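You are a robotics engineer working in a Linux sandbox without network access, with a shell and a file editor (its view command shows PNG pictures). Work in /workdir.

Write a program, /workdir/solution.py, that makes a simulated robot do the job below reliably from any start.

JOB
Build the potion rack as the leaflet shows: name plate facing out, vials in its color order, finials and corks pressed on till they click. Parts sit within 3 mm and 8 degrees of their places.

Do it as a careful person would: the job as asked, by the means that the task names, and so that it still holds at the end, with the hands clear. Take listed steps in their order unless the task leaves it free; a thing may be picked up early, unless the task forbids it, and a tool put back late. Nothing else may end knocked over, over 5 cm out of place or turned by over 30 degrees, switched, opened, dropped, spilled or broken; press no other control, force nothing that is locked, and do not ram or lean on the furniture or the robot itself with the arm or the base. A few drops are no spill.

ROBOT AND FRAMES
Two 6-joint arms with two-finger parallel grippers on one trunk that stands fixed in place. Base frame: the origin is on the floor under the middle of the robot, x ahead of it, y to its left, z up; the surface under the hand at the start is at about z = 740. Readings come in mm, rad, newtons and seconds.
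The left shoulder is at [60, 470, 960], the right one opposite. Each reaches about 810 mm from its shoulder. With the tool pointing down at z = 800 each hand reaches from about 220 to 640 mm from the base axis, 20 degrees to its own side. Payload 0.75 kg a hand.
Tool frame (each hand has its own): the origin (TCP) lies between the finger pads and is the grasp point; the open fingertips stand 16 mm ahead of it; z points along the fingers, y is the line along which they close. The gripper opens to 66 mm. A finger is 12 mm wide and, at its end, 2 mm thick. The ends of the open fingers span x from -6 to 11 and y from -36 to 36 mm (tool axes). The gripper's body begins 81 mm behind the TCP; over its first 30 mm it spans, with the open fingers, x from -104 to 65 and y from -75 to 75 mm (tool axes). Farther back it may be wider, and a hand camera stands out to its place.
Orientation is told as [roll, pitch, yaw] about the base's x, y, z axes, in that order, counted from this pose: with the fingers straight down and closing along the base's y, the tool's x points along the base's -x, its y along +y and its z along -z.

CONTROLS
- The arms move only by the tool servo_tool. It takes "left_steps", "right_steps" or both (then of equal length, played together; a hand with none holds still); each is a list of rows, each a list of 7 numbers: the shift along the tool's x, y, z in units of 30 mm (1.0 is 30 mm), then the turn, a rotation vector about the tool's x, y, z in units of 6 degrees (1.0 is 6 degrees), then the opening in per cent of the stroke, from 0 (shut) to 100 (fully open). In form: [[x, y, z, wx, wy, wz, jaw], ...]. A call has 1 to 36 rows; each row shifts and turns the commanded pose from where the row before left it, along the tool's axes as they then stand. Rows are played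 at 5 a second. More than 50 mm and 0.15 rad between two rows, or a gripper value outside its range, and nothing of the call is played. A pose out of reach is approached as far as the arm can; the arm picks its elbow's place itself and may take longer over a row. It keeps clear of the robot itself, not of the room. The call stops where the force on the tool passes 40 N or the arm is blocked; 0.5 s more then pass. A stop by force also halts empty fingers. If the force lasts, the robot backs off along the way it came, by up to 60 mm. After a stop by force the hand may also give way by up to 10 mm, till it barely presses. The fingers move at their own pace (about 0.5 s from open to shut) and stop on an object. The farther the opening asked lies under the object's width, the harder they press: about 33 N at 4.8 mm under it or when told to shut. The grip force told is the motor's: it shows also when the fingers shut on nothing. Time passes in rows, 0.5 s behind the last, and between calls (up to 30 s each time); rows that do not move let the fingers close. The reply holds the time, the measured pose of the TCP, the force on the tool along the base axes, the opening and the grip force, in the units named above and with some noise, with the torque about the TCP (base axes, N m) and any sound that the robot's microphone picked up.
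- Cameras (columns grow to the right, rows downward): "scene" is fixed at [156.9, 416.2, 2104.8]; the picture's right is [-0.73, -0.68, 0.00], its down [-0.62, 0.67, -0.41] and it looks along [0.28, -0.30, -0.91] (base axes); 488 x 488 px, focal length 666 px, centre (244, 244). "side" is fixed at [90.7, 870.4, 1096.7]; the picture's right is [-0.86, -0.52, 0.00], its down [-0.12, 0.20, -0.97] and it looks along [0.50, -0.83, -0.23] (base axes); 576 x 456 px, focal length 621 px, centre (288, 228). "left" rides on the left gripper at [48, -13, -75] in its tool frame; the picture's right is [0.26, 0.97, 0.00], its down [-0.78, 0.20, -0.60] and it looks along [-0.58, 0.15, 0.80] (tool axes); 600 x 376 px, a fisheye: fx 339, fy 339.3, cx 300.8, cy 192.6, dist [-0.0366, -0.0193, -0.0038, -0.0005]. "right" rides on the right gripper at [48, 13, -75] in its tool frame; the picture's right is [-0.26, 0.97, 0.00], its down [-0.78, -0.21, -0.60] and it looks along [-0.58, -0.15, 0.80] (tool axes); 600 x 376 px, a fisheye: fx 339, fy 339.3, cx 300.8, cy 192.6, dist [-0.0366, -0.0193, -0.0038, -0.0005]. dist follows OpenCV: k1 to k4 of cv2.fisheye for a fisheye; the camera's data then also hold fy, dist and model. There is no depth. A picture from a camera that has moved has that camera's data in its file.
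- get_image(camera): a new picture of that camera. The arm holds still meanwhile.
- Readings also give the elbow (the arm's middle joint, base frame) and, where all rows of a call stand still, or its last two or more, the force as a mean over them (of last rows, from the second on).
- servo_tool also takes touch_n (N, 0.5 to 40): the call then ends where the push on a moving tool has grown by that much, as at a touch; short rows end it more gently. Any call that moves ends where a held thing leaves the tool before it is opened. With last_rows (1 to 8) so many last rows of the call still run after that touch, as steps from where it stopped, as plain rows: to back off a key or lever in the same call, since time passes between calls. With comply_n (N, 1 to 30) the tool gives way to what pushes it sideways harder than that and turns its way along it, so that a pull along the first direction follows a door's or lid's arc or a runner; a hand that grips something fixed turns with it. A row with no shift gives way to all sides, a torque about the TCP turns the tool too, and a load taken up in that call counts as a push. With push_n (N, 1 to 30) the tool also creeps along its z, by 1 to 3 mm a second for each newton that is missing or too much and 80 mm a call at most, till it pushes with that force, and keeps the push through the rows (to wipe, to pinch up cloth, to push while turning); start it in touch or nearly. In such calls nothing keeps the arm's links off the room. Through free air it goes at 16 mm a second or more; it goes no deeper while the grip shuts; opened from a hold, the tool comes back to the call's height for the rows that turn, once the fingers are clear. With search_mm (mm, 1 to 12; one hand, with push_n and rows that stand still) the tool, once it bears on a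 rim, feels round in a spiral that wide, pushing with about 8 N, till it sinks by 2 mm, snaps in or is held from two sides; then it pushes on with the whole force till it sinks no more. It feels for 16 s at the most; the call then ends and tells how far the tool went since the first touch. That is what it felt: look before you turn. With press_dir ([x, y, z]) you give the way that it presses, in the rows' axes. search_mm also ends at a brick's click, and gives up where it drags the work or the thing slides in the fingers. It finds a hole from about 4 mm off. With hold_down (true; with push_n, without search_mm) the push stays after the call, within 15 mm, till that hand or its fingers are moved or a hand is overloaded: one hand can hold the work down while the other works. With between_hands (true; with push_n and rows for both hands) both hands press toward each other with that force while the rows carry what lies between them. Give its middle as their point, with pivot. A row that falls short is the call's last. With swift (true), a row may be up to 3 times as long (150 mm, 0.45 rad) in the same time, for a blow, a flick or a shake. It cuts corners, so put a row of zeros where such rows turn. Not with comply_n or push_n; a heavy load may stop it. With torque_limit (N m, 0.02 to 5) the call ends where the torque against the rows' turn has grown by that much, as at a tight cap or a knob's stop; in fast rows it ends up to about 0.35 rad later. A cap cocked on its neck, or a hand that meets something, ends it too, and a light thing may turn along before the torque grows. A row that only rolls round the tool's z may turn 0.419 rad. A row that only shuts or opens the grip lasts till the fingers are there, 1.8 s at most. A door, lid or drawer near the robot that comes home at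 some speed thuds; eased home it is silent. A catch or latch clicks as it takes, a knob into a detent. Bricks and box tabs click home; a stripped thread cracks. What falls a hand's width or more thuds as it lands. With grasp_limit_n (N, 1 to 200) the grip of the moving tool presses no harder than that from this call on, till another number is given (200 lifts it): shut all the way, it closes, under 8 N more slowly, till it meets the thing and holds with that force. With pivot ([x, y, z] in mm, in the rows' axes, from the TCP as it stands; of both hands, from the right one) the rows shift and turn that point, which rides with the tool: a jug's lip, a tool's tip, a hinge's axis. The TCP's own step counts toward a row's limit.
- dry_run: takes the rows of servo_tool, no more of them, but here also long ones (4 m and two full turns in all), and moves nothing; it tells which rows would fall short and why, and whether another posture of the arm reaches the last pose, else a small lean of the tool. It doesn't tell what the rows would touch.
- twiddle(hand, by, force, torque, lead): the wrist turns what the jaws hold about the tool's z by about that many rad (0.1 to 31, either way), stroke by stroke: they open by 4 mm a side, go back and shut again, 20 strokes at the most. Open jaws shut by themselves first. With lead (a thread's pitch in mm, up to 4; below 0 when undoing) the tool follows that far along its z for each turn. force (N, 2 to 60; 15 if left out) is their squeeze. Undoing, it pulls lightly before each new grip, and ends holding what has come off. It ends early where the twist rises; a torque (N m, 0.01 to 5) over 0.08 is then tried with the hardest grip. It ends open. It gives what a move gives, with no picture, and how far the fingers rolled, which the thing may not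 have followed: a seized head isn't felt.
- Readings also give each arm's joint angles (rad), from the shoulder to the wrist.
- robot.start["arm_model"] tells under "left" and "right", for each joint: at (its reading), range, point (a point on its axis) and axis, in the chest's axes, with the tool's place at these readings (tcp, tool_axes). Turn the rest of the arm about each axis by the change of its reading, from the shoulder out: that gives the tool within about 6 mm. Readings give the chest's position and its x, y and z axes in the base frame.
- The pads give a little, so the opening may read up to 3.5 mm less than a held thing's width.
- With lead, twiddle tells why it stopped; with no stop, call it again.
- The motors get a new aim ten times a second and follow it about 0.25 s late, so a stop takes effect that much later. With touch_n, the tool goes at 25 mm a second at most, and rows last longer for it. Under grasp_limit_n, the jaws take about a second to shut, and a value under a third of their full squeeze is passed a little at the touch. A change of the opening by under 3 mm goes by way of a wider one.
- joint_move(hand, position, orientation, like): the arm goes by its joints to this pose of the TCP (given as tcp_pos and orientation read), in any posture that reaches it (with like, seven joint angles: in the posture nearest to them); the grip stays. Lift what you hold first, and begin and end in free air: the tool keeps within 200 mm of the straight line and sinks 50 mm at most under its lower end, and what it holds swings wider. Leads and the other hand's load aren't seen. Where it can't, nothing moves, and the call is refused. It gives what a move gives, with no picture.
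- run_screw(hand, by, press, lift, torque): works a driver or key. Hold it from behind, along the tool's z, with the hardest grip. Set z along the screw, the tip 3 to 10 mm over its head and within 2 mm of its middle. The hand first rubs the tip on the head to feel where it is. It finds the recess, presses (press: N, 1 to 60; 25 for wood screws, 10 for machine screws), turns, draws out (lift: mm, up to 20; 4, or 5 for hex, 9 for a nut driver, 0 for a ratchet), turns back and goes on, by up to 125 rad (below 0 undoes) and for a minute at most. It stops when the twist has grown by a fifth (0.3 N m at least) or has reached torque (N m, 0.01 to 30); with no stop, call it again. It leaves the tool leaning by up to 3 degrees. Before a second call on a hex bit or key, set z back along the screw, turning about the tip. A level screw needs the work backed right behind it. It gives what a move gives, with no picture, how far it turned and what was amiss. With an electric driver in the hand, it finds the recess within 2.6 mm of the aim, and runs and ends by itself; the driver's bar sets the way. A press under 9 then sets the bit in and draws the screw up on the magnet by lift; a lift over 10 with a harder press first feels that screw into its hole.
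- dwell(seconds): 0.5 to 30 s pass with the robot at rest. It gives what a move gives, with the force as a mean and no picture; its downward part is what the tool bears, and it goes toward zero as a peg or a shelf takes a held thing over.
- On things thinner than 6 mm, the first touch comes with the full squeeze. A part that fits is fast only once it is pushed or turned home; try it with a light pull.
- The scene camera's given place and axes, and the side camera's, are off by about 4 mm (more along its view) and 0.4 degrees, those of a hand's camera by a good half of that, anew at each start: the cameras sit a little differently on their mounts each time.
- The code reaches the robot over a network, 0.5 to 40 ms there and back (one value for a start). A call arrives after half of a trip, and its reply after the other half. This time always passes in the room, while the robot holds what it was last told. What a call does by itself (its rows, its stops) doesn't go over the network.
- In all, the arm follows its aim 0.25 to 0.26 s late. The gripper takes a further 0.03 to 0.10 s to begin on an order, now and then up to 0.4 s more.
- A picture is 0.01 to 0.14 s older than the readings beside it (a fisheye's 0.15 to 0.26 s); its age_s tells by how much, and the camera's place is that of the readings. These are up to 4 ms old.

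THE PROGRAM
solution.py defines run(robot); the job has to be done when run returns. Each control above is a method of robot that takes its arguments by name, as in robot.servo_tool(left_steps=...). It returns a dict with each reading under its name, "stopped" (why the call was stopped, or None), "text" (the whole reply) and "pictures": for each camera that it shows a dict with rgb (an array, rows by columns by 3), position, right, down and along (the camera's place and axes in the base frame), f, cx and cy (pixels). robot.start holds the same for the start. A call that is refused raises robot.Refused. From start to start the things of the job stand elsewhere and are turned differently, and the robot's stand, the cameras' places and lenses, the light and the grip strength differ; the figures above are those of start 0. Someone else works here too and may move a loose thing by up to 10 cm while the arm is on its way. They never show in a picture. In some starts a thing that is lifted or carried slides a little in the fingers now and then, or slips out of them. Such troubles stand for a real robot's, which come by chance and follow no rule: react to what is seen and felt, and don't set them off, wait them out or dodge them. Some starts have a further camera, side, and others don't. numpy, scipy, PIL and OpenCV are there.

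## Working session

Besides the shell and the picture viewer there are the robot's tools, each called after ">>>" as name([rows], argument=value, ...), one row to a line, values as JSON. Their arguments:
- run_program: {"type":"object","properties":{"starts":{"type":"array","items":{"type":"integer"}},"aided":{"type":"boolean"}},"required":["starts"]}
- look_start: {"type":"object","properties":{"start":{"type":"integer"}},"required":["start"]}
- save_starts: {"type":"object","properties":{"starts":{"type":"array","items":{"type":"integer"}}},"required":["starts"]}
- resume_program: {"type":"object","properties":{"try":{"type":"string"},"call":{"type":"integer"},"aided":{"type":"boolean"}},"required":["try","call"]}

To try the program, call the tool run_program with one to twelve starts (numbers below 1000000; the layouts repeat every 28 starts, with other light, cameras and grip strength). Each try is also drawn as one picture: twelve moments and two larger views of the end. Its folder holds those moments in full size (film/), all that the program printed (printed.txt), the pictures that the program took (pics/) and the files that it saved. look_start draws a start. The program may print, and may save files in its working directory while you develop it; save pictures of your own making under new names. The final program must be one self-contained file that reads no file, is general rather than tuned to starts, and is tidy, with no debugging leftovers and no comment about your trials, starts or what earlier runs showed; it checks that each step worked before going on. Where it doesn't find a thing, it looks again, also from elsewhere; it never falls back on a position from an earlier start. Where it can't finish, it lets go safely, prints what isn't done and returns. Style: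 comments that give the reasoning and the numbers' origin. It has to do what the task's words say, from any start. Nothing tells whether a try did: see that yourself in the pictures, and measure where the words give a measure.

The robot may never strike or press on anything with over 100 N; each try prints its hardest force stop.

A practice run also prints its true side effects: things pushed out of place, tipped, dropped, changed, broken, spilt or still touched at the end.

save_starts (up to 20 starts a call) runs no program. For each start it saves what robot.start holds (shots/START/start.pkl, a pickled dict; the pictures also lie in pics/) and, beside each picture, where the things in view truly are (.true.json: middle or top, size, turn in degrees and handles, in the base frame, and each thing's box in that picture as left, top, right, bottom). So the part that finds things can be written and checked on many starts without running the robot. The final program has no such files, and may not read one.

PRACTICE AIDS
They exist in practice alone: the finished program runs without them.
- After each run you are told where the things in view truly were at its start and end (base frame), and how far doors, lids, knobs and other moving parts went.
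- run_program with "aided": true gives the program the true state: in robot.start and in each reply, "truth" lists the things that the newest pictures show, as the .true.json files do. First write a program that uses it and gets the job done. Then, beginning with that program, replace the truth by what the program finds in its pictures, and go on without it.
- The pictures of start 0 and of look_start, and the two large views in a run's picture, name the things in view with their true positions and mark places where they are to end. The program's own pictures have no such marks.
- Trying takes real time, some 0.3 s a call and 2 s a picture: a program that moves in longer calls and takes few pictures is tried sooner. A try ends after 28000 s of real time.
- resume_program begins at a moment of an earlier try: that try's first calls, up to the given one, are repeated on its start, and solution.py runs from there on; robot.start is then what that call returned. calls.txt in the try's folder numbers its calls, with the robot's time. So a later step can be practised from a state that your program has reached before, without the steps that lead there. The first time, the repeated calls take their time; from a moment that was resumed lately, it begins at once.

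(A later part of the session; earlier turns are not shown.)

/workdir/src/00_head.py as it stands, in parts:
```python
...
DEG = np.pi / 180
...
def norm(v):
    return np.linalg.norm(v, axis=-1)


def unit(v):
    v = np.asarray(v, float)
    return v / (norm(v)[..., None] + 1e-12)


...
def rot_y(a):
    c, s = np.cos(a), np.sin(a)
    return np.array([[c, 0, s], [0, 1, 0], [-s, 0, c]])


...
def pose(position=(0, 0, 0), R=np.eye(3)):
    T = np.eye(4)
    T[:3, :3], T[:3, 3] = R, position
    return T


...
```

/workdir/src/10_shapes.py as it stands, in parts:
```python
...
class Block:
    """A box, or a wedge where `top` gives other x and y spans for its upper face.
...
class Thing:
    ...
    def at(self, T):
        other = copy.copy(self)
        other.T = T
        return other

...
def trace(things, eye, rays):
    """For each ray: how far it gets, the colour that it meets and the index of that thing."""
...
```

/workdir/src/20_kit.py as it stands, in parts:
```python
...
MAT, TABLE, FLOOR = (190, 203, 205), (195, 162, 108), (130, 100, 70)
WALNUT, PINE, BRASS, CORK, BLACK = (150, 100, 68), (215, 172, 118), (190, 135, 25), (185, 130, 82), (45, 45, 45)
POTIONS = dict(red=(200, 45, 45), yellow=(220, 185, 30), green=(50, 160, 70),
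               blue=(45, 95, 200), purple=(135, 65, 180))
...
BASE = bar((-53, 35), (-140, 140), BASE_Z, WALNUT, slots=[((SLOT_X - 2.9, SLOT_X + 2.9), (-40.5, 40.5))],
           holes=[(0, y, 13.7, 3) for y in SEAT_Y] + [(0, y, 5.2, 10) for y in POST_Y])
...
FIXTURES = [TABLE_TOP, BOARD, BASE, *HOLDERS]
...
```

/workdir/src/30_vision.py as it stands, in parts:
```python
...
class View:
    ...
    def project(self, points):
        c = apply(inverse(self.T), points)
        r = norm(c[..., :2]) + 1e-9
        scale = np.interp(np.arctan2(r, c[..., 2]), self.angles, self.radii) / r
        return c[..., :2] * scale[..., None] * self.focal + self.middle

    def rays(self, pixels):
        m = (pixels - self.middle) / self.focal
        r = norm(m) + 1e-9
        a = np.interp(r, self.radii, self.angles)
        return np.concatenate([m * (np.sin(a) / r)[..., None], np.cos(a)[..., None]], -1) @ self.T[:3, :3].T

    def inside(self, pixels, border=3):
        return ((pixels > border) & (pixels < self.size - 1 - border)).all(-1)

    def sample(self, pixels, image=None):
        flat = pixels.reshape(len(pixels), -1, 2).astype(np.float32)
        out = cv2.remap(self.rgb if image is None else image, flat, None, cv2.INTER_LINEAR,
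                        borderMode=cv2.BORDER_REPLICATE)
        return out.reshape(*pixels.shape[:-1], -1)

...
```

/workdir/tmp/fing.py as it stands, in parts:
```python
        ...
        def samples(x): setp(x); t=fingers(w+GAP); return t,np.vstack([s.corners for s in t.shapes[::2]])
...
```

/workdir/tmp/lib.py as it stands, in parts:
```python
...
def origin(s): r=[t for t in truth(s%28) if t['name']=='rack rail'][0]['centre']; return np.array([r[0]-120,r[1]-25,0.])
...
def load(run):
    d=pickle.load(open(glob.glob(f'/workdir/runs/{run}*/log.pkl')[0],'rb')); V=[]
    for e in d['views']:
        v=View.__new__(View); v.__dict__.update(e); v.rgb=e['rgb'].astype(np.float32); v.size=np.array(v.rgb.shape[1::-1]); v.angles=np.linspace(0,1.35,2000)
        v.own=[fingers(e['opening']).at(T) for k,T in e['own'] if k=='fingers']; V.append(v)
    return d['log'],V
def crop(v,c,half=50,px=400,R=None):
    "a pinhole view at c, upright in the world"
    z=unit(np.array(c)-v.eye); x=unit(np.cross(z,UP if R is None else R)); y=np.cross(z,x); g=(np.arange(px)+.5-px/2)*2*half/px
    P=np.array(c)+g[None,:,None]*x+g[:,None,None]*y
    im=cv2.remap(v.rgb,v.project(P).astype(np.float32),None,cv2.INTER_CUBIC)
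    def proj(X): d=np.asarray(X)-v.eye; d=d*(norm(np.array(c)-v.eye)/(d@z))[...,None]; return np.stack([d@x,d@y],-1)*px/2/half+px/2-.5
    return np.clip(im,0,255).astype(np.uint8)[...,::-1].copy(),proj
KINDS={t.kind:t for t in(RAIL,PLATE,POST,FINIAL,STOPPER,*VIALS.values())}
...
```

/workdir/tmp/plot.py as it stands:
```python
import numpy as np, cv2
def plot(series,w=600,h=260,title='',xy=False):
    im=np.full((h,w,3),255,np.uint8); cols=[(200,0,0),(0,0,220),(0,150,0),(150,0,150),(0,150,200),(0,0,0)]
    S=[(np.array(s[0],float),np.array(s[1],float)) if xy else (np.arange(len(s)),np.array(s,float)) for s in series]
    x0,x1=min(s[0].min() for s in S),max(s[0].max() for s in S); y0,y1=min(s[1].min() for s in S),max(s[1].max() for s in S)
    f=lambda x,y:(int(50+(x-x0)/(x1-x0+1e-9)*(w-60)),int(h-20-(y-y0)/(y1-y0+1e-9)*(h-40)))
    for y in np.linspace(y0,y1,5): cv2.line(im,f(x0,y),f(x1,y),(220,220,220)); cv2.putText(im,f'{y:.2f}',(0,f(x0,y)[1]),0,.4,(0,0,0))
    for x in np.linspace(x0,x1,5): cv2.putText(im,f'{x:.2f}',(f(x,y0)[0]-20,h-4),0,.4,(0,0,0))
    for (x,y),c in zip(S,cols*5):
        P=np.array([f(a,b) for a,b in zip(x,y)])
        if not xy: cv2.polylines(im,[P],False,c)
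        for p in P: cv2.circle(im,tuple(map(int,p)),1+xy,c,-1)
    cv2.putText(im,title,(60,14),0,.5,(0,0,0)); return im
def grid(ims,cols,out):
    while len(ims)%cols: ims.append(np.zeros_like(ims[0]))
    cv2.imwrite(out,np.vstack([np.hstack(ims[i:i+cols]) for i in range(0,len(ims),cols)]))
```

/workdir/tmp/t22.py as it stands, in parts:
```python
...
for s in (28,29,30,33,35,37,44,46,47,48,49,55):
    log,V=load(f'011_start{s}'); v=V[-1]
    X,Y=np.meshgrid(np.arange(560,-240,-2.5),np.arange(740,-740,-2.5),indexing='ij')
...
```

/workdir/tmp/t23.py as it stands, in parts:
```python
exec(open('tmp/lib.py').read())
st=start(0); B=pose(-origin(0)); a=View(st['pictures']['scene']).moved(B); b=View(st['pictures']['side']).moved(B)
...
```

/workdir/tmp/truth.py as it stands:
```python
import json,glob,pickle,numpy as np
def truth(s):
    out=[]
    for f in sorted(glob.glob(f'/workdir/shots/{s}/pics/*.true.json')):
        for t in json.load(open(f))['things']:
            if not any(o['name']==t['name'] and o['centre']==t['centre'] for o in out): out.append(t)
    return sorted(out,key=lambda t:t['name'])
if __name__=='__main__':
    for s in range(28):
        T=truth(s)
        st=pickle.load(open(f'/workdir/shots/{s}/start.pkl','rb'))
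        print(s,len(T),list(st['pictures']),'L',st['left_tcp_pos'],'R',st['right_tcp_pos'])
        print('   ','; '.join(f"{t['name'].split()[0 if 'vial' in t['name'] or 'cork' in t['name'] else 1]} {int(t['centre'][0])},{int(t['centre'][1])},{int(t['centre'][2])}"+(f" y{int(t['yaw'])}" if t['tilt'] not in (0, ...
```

View /workdir/tmp/a.png

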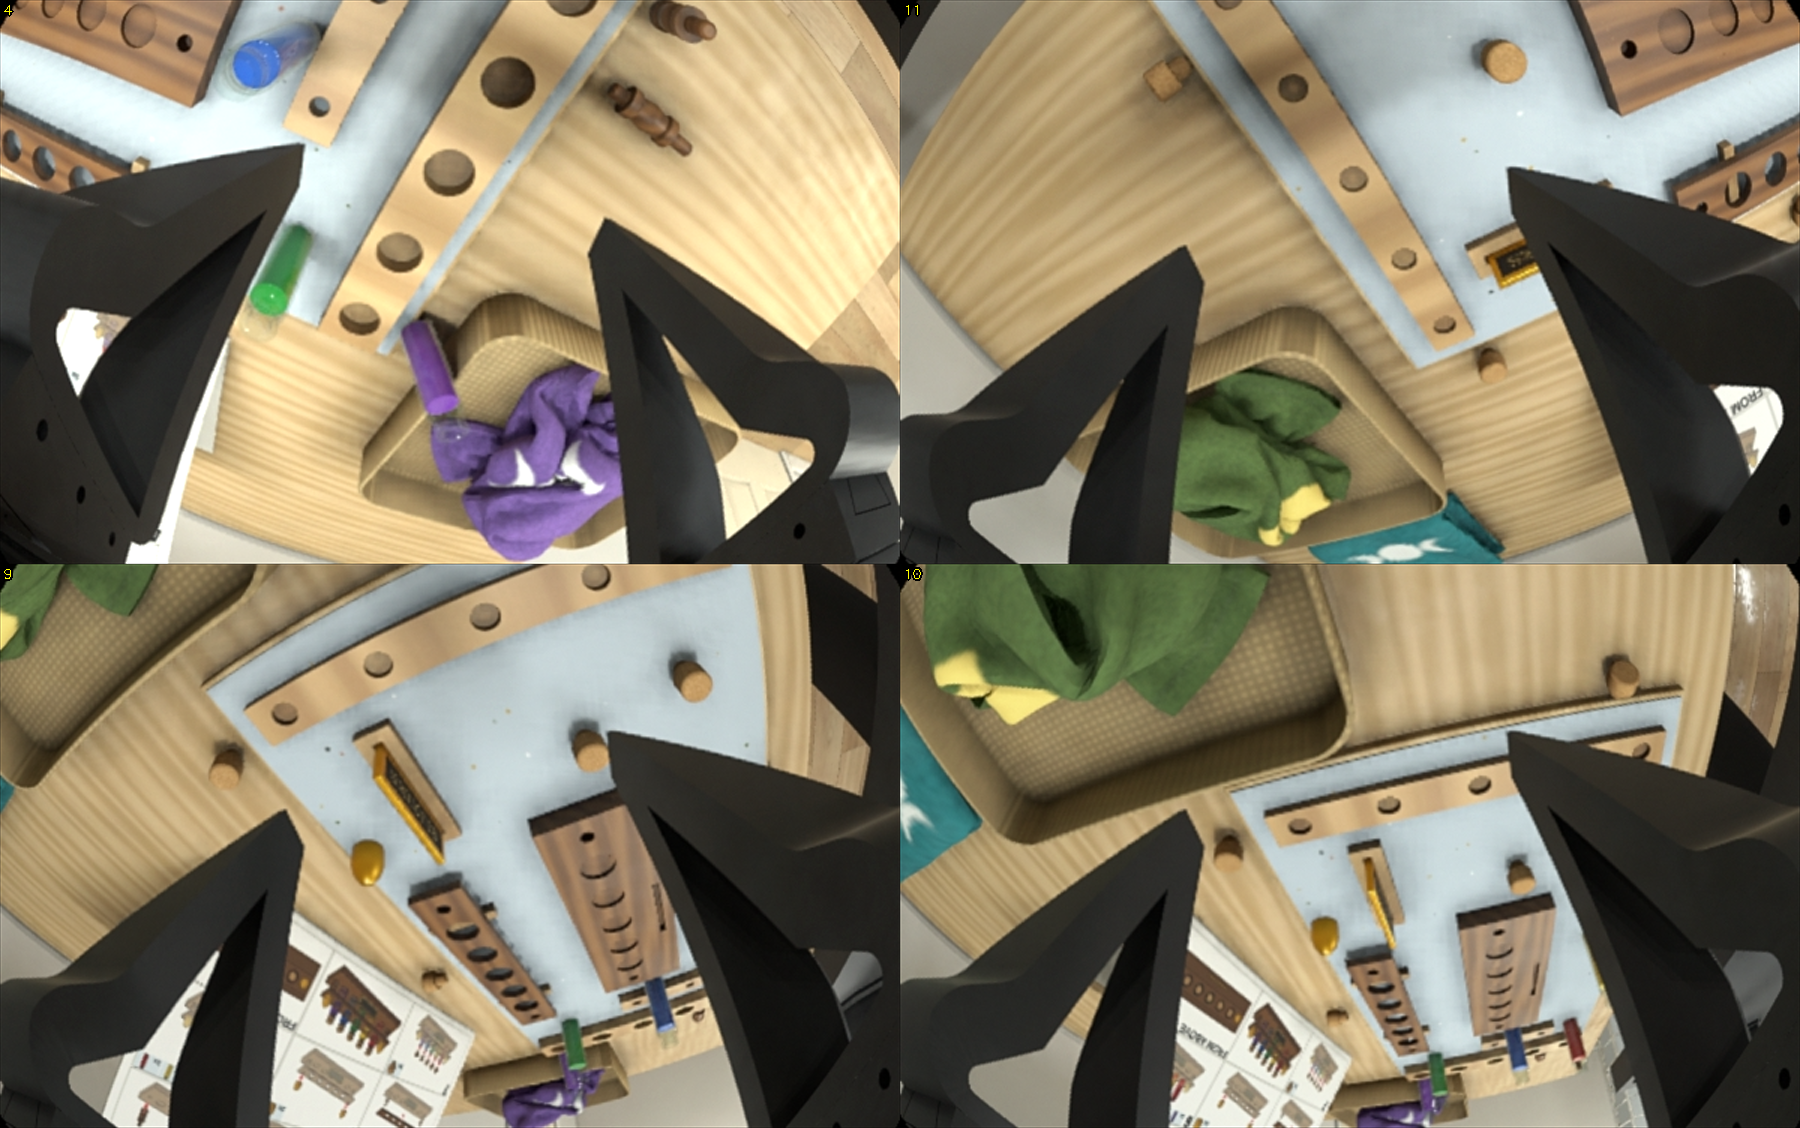

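```bash
cd /workdir && python3 -c "
import sys; sys.path.append('tmp')
from truth import truth
for s in (19,7,16):
  for t in truth(s):
    if t['tilt']: print(s,{k:v for k,v in t.items() if k!='box'})
print(truth(0)[0])
"
```

```text
19 {'name': 'cork stopper', 'centre': [332.0, -309.0, 750.0], 'size': [21.0, 21.0, 24.0], 'yaw': -66.0, 'tilt': 64, 'foot_top_z': [733.0, 766.0]}
19 {'name': 'cork stopper', 'centre': [621.0, 70.0, 750.0], 'size': [21.0, 21.0, 24.0], 'yaw': 89.0, 'tilt': 90, 'foot_top_z': [738.0, 763.0]}
19 {'name': 'purple vial', 'centre': [556.0, 382.0, 792.0], 'size': [26.0, 26.0, 88.0], 'yaw': 12.0, 'tilt': 21, 'foot_top_z': [745.0, 838.0]}
19 {'name': 'turned post', 'centre': [348.0, 412.0, 750.0], 'size': [20.0, 20.0, 66.0], 'yaw': -2.0, 'tilt': 90, 'foot_top_z': [736.0, 763.0]}
7 {'name': 'blue vial', 'centre': [690.0, 202.0, 777.0], 'size': [26.0, 26.0, 88.0], 'yaw': -65.0, 'tilt': 50, 'foot_top_z': [735.0, 820.0]}
16 {'name': 'red vial', 'centre': [689.0, 104.0, 757.0], 'size': [26.0, 26.0, 88.0], 'yaw': 98.0, 'tilt': 85, 'foot_top_z': [735.0, 779.0]}
16 {'name': 'turned post', 'centre': [691.0, 261.0, 750.0], 'size': [20.0, 20.0, 66.0], 'yaw': -93.0, 'tilt': 90, 'foot_top_z': [736.0, 763.0]}
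{'name': 'acorn finial', 'centre': [663.0, -292.0, 766.0], 'size': [24.0, 24.0, 31.0], 'yaw': -139.0, 'tilt': 0, 'foot_top_z': [751.0, 782.0]}
```

```bash
cd /workdir && cat >> tmp/lib.py <<'E'
SURVEYS=(28,29,30,33,35,37,44,46,47,48,49,55)
def kind_of(name): return [k for k in KINDS if k in name.split()][0]
def true_things(s):
    "upright/inverted parts as Things (tilted ones get .odd)"
    out=[]
    for t in truth(s%28):
        k=KINDS[kind_of(t['name'])]; c=np.array(t['centre'])-origin(s)
        if k.kind in('rail','plate'): th=k.at(k.T)
        else:
            R=rot_y(np.pi if t['tilt']==180 else 0); th=k.at(pose(c-R@k.middle,R))
        th.odd=5<t['tilt']<175; th.tilt=t['tilt']; out.append(th)
    return out
E
cat > tmp/t24.py <<'E'
exec(open('tmp/lib.py').read())
D={}
for s in SURVEYS:
    log,V=load(f'011_start{s}'); TT=true_things(s)
    for v in V[:14]:
        things=[*FIXTURES,*TT,*v.own]
        px=np.mgrid[2:598:2,2:374:2].reshape(2,-1).T.astype(float); rays=v.rays(px); d,c,w=trace(things,v.eye,rays); P=v.eye+rays*np.minimum(d,1e4)[:,None]
        W=w.reshape(298,186).astype(np.float32); pure=(cv2.dilate(W,np.ones((3,3)))==cv2.erode(W,np.ones((3,3)))).ravel()&(d<420)&(P[:,0]<190)&((abs(P[:,1])<300)|(P[:,0]<0))&(abs(P[:,1])<450)
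        rgb=v.sample(px)
        for i,t in enumerate(things):
            if getattr(t,'odd',0): continue
            k='base' if t is BASE else t.kind; m=pure&(w==i)
            if k=='board': m&=norm(c-MAT)<1
            D.setdefault(k,[]).append(rgb[m][::1 if t in TT else 15])
D={k:np.vstack(x) for k,x in D.items()}; pickle.dump(D,open('tmp/col.pkl','wb'))
ims=[]
for k,x in D.items():
    x=x+8; f=np.c_[np.log(x[:,0]/x[:,1]),np.log(x[:,2]/x[:,1]),np.log(x.max(1))]
    print(k,len(x),np.percentile(f,[10,50,90],axis=0).T.round(2).tolist())
    for j,rng in((1,(-1.8,1.2)),(2,(3,5.7))):
        H=np.histogram2d(f[:,j],f[:,0],bins=(220,220),range=(rng,(-1.3,1.5)))[0]; im=cv2.applyColorMap((255*(H/H.max())**.3).astype(np.uint8)[::-1].copy(),cv2.COLORMAP_INFERNO)
        for g in(0,.25,.5): im[:,int((g+1.3)/2.8*220)]=90
        for g in ((0,-.5,-1) if j==1 else (4,5)): im[int((rng[1]-g)/(rng[1]-rng[0])*220)]=90
        cv2.putText(im,k,(3,14),0,.5,(255,255,255)); ims.append(im)
grid(ims,8,'tmp/a.png')
E
time OMP_NUM_THREADS=1 python3 tmp/t24.py
```

```text
Traceback (most recent call last):
  File "/workdir/tmp/t24.py", line 9, in <module>
    rgb=v.sample(px)
  File "/workdir/src/30_vision.py", line 49, in sample
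    out = cv2.remap(self.rgb if image is None else image, flat, None, cv2.INTER_LINEAR,
cv2.error: OpenCV(4.12.0) /io/opencv/modules/imgproc/src/imgwarp.cpp:1713: error: (-215:Assertion failed) dst.cols < SHRT_MAX && dst.rows < SHRT_MAX && src.cols < SHRT_MAX && src.rows < SHRT_MAX in function 'remap'


real	0m0.453s
user	0m0.400s
sys	0m0.052s
```

View /workdir/tmp/a.png

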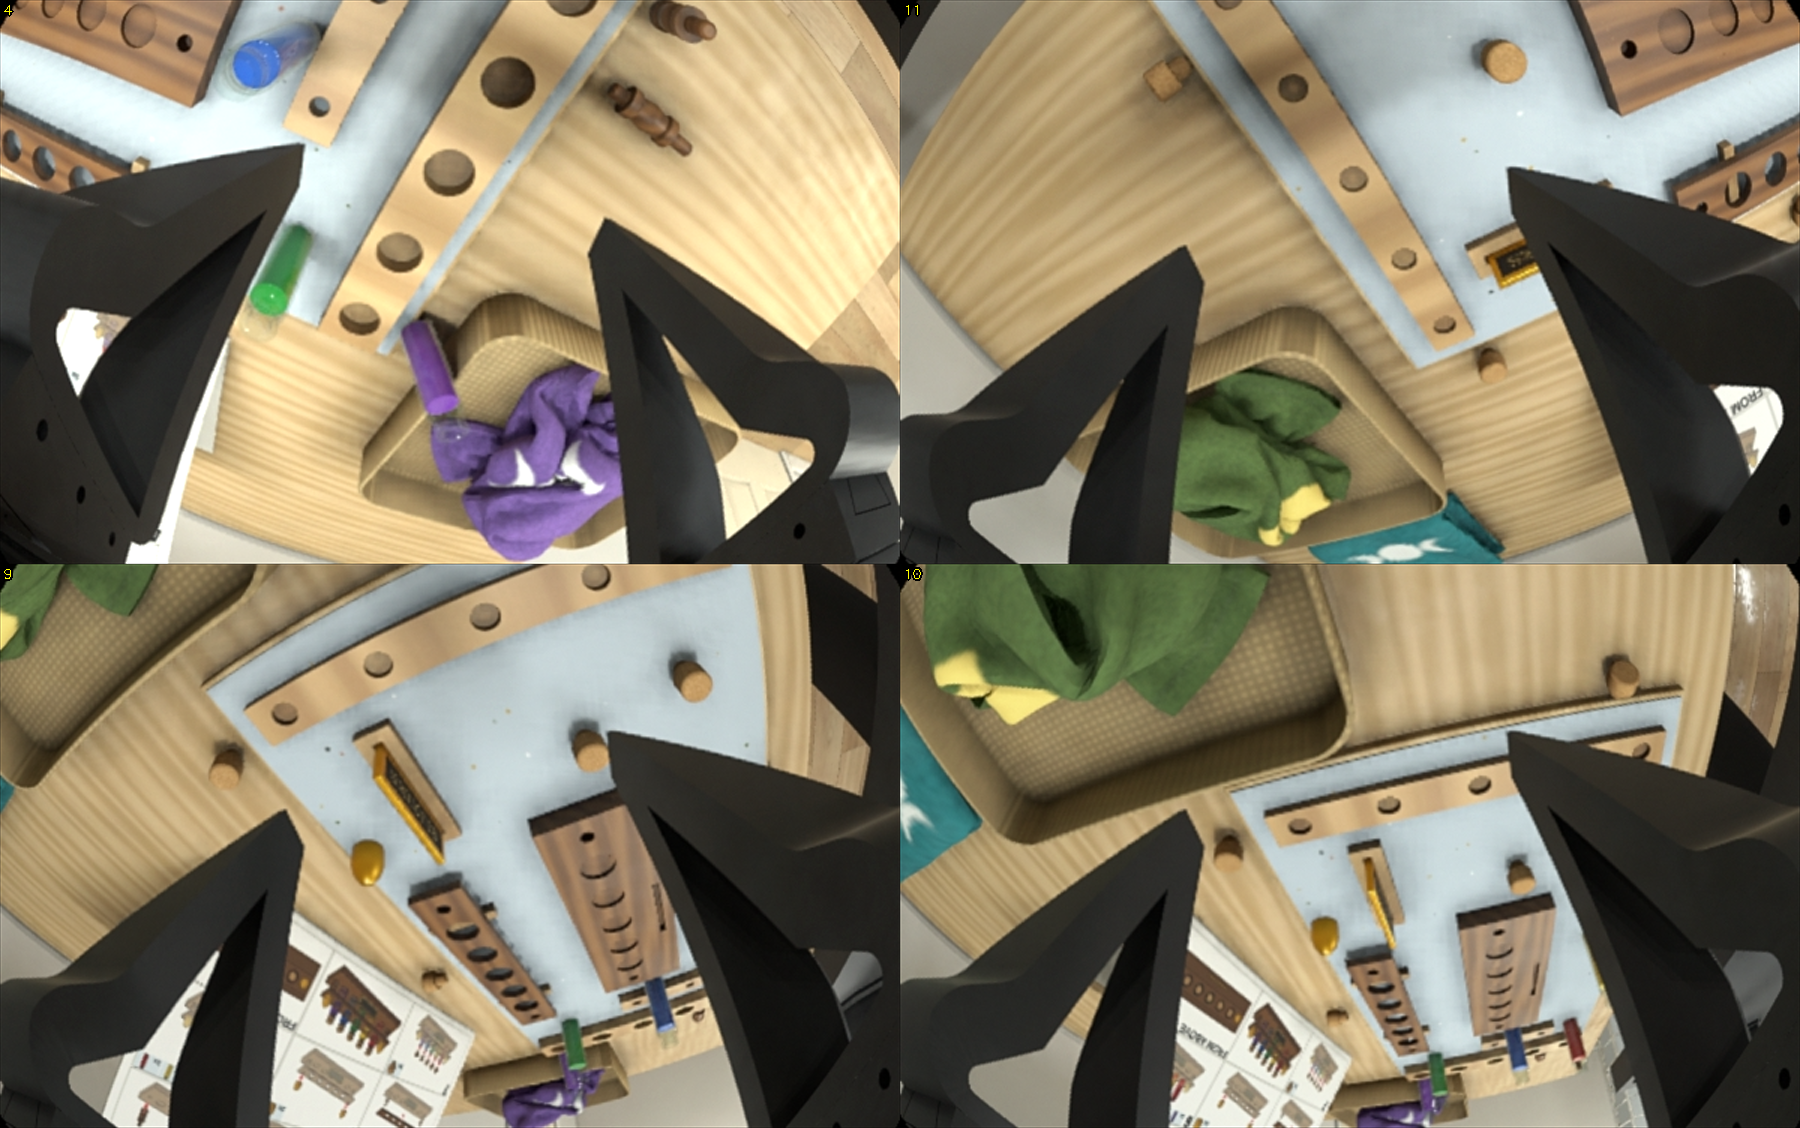

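```bash
cd /workdir && sed -i 's/rgb=v.sample(px)/rgb=v.sample(px.reshape(298,186,2)).reshape(-1,3)/' tmp/t24.py && time OMP_NUM_THREADS=1 python3 tmp/t24.py
```

```text
table 52842 [[0.1, 0.13, 0.15], [-0.32, -0.28, -0.24], [5.11, 5.3, 5.42]]
board 52303 [[-0.07, -0.07, -0.06], [0.0, 0.01, 0.02], [5.22, 5.37, 5.44]]
base 11440 [[0.2, 0.25, 0.29], [-0.36, -0.28, -0.2], [4.37, 5.02, 5.17]]
fixture 18945 [[0.12, 0.16, 0.2], [-0.36, -0.3, -0.24], [4.64, 5.31, 5.46]]
finial 6769 [[0.25, 0.32, 0.44], [-1.76, -1.39, -1.07], [4.83, 4.98, 5.18]]
blue 7598 [[-0.5, -0.23, -0.03], [0.15, 0.37, 0.57], [4.45, 4.8, 5.32]]
cork 11656 [[0.2, 0.22, 0.3], [-0.52, -0.42, -0.38], [4.47, 5.19, 5.35]]
green 10943 [[-0.81, -0.49, -0.22], [-0.73, -0.61, -0.35], [4.49, 4.72, 5.1]]
plate 7956 [[0.12, 0.22, 0.34], [-1.05, -0.55, -0.25], [3.93, 4.43, 5.3]]
purple 11004 [[0.17, 0.35, 0.49], [0.2, 0.47, 0.77], [4.44, 4.71, 5.18]]
rail 8562 [[0.23, 0.26, 0.29], [-0.36, -0.31, -0.24], [4.47, 5.0, 5.12]]
red 7594 [[0.41, 0.71, 1.06], [-0.34, -0.12, -0.03], [4.63, 4.88, 5.26]]
post 9607 [[0.2, 0.28, 0.34], [-0.45, -0.32, -0.18], [4.2, 4.49, 4.84]]
yellow 8354 [[0.1, 0.16, 0.21], [-1.39, -1.06, -0.52], [4.78, 5.06, 5.45]]
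fingers 131962 [[-0.02, 0.03, 0.09], [-0.17, -0.08, -0.01], [3.43, 3.78, 5.0]]
real	0m22.534s
user	0m22.138s
sys	0m0.347s
```

View /workdir/tmp/a.png

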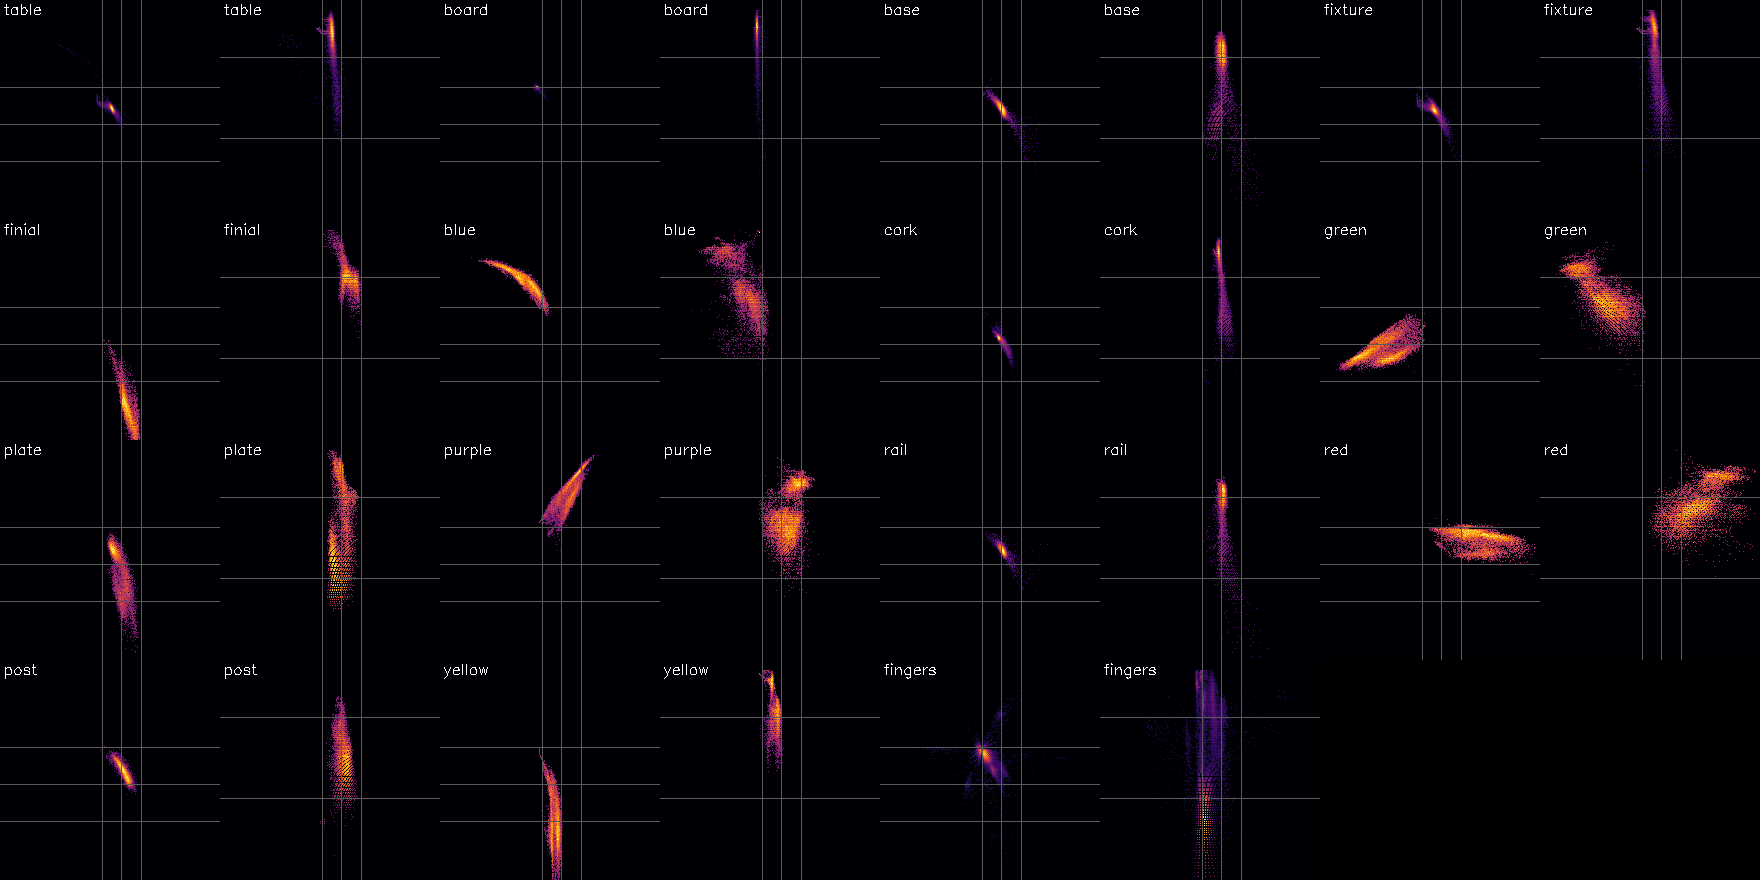

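```bash
cd /workdir && cat > tmp/t25.py <<'E'
exec(open('tmp/lib.py').read())
D=pickle.load(open('tmp/col.pkl','rb')); D['base']=np.vstack([D['base'],D.pop('rail')])
for c in(25,):
  for k,x in D.items():
    y=x+c; f=np.log(y[:,[0,2]]/y[:,1:2]); L=np.log(y.mean(1)); m=np.median(f,0); u=unit(m); F=np.c_[f@u,f@(-u[1],u[0]),L]
    p=np.percentile(F,[7,50,93],axis=0); top=np.median(x[(L>np.percentile(L,60))&(L<np.percentile(L,90))&(F[:,0]>np.percentile(F[:,0],25))],0)
    print(c,k,'med',np.median(x,0),'top',top,'along',p[:,0].round(3),'across',(100*p[:,1]).round(1),'L',p[:,2],'corr',np.corrcoef(F.T)[[0,0,1],[1,2,2]])
ims=[]
for s in SURVEYS:
    log,V=load(f'011_start{s}')
    for t in true_things(s):
        if t.odd and t.kind in POTIONS and len(ims)<32:
            ok=[v for v in V[:14] if v.inside(v.project(t.centre),30) and trace(v.own,v.eye,unit(t.centre-v.eye)[None])[0][0]>1e3]
            ok=sorted(ok,key=lambda v:norm(t.centre-v.eye))
            for v in (ok*4)[:4]: ims.append(crop(v,t.centre,65,225)[0]); cv2.putText(ims[-1],f'{s} {t.tilt}',(3,14),0,.5,(0,0,0))
grid(ims,8,'tmp/a.png')
E
time OMP_NUM_THREADS=1 python3 tmp/t25.py
```

```text
25 table med [191. 169. 126.] top [207. 181. 135.] along [0.23 0.28 0.32] across [-1.8 -0.   1.3] L [5.   5.23 5.37] corr [ 0.51 -0.27 -0.35]
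25 board med [190. 203. 205.] top [198. 212. 215.] along [0.05 0.06 0.07] across [-0.9 -0.   0.9] L [5.25 5.41 5.5 ] corr [-0.47  0.3  -0.19]
25 base med [142. 108.  78.] top [157. 119.  84.] along [0.24 0.34 0.4 ] across [-2.8 -0.1  2.7] L [4.33 4.91 5.05] corr [-0.48  0.24 -0.43]
25 fixture med [195. 166. 120.] top [214. 182. 133.] along [0.23 0.3  0.37] across [-3.1  0.2  2.9] L [4.49 5.23 5.38] corr [ 0.37 -0.36 -0.48]
25 finial med [138.  96.  19.] top [148. 106.  21.] along [0.83 1.08 1.27] across [-4.6  0.4  7.5] L [4.51 4.69 4.97] corr [ 0.2  -0.47 -0.64]
25 blue med [ 61.  79. 113.] top [ 62. 100. 176.] along [0.09 0.37 0.67] across [-6.2  0.5 13.7] L [4.44 4.7  5.05] corr [0.82 0.4  0.49]
25 cork med [172.  137.5  89. ] top [194. 155. 100.] along [0.37 0.41 0.48] across [-1.3  0.2  3.3] L [4.35 5.06 5.22] corr [ 0.25 -0.37 -0.7 ]
25 green med [ 62. 104.  59.] top [ 63. 142.  69.] along [0.34 0.64 0.94] across [-18.8  -4.8  14.5] L [4.41 4.61 4.85] corr [-0.58  0.4  -0.6 ]
25 plate med [76. 61. 33.] top [142. 102.  39.] along [0.2  0.45 0.92] across [-15.3  -0.1   5.4] L [4.03 4.42 5.11] corr [-0.77  0.69 -0.86]
25 purple med [ 90.  64. 102.] top [115.  71. 156.] along [0.2  0.48 0.81] across [-9.2  2.9  8.3] L [4.47 4.7  5.02] corr [0.53 0.55 0.59]
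25 red med [124.  59.  52.] top [172.  62.  53.] along [0.31 0.61 0.95] across [-16.9   0.8   6.8] L [4.42 4.65 4.88] corr [0.03 0.13 0.37]
25 post med [81. 59. 40.] top [98. 72. 50.] along [0.2  0.34 0.44] across [-3.8 -0.   3.3] L [4.19 4.44 4.84] corr [-0.65 -0.27  0.15]
25 yellow med [150. 124.  43.] top [205. 180.  48.] along [0.4  0.88 1.18] across [-7.5  1.2  6.6] L [4.61 4.88 5.24] corr [-0.56  0.16 -0.67]
25 fingers med [36. 34. 31.] top [47. 45. 40.] along [0.   0.06 0.16] across [-3.1  0.   3.9] L [3.77 4.07 5.18] corr [ 0.17  0.27 -0.02]
real	0m1.110s
user	0m0.942s
sys	0m0.109s
```

View /workdir/tmp/a.png

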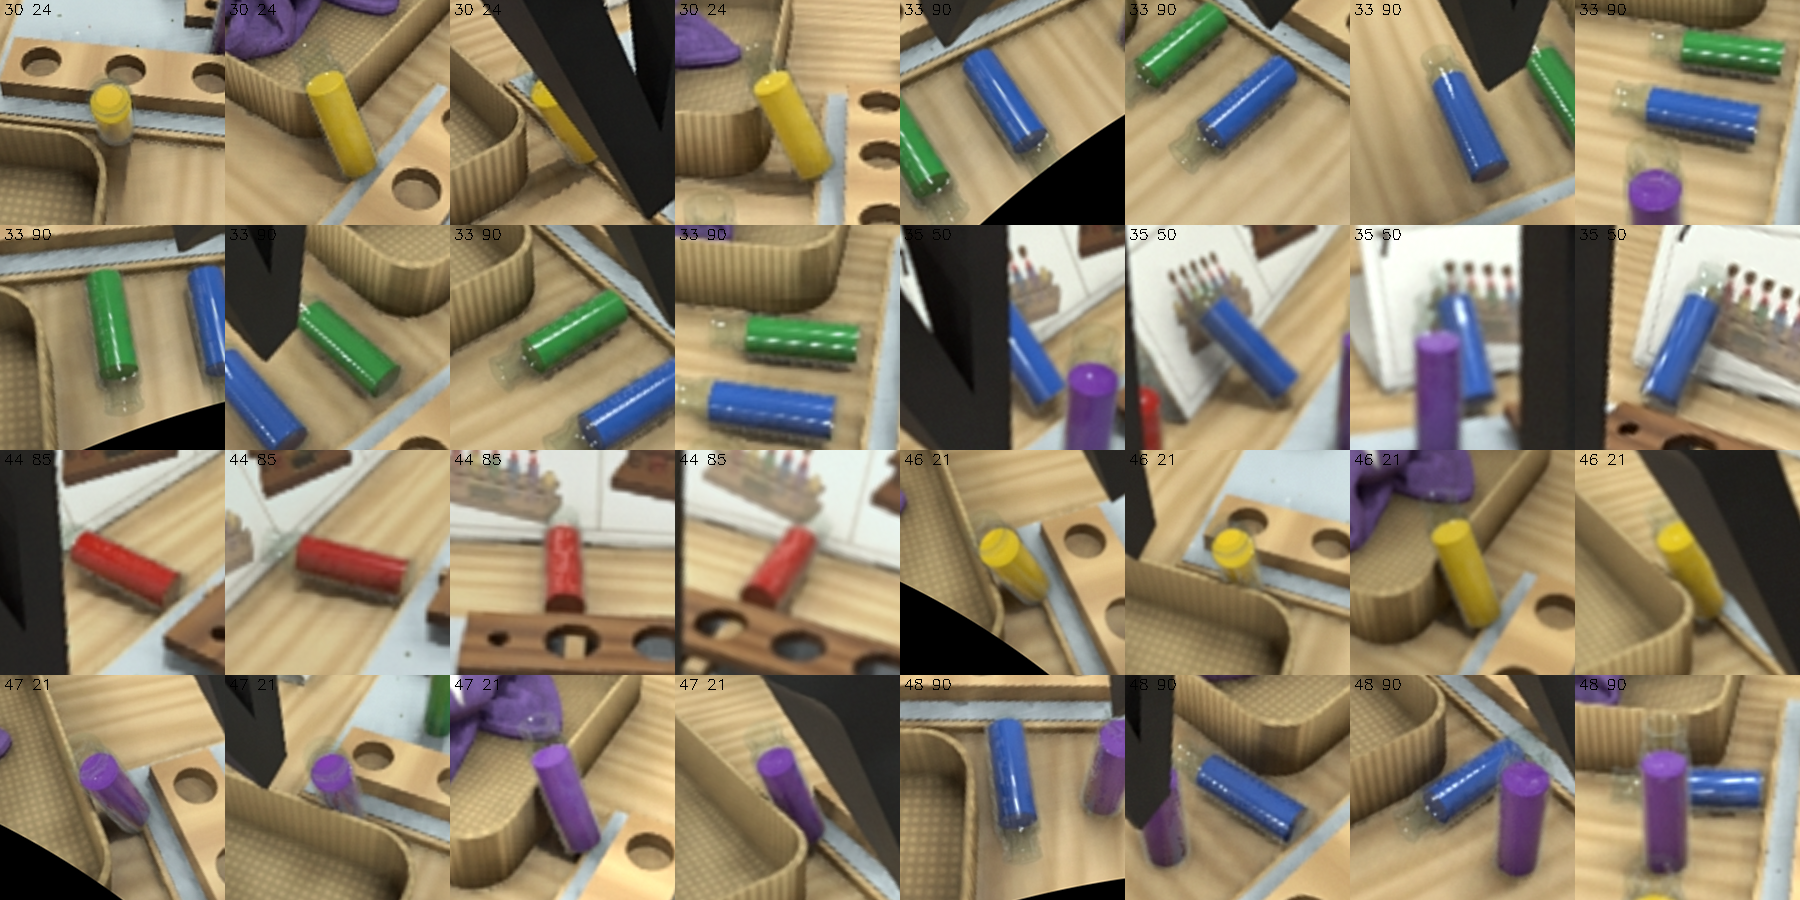

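```bash
cd /workdir && cat > tmp/t26.py <<'E'
exec(open('tmp/lib.py').read())
log,V=load('011_start55')
def wire(im,proj,P,col):
    for q in proj(P): cv2.circle(im,tuple(np.rint(q).astype(int)),0,col,-1)
def rr(x,y,r,z):
    P=[]
    for cx,cy,a0 in((x[1]-r,y[1]-r,0),(x[0]+r,y[1]-r,90),(x[0]+r,y[0]+r,180),(x[1]-r,y[0]+r,270)):
        P+=[(cx+r*np.cos(a*DEG),cy+r*np.sin(a*DEG),z) for a in range(a0,a0+91,10)]
    P=np.array(P); return np.vstack([np.linspace(a,b,int(norm(a-b)/3)+2) for a,b in zip(P,np.roll(P,1,0))])
ims=[]
for k,sg in((3,1),(4,1),(5,1),(10,-1),(11,-1)):
    im,pr=crop(V[k],(100,sg*380,770),110,360)
    wire(im,pr,rr((60,310),(355,655),30,800)*(1,sg,1),(0,255,255)); wire(im,pr,rr((66,304),(361,649),25,740)*(1,sg,1),(255,0,255)); ims.append(im)
for k,y in((0,110),(2,110),(4,110),(7,-60),(9,-60)):
    im,pr=crop(V[k],(120,y,765),50,360)
    for x in(94,146):
        b=Block((x-3.5,x+3.5),(y-4,y+4),(761,773),PINE,pitch=.8); wire(im,pr,b.samples[:,:3],(0,255,255))
    ims.append(im)
grid(ims,5,'tmp/a.png')
E
OMP_NUM_THREADS=1 python3 tmp/t26.py
```

```text
(no output)
```

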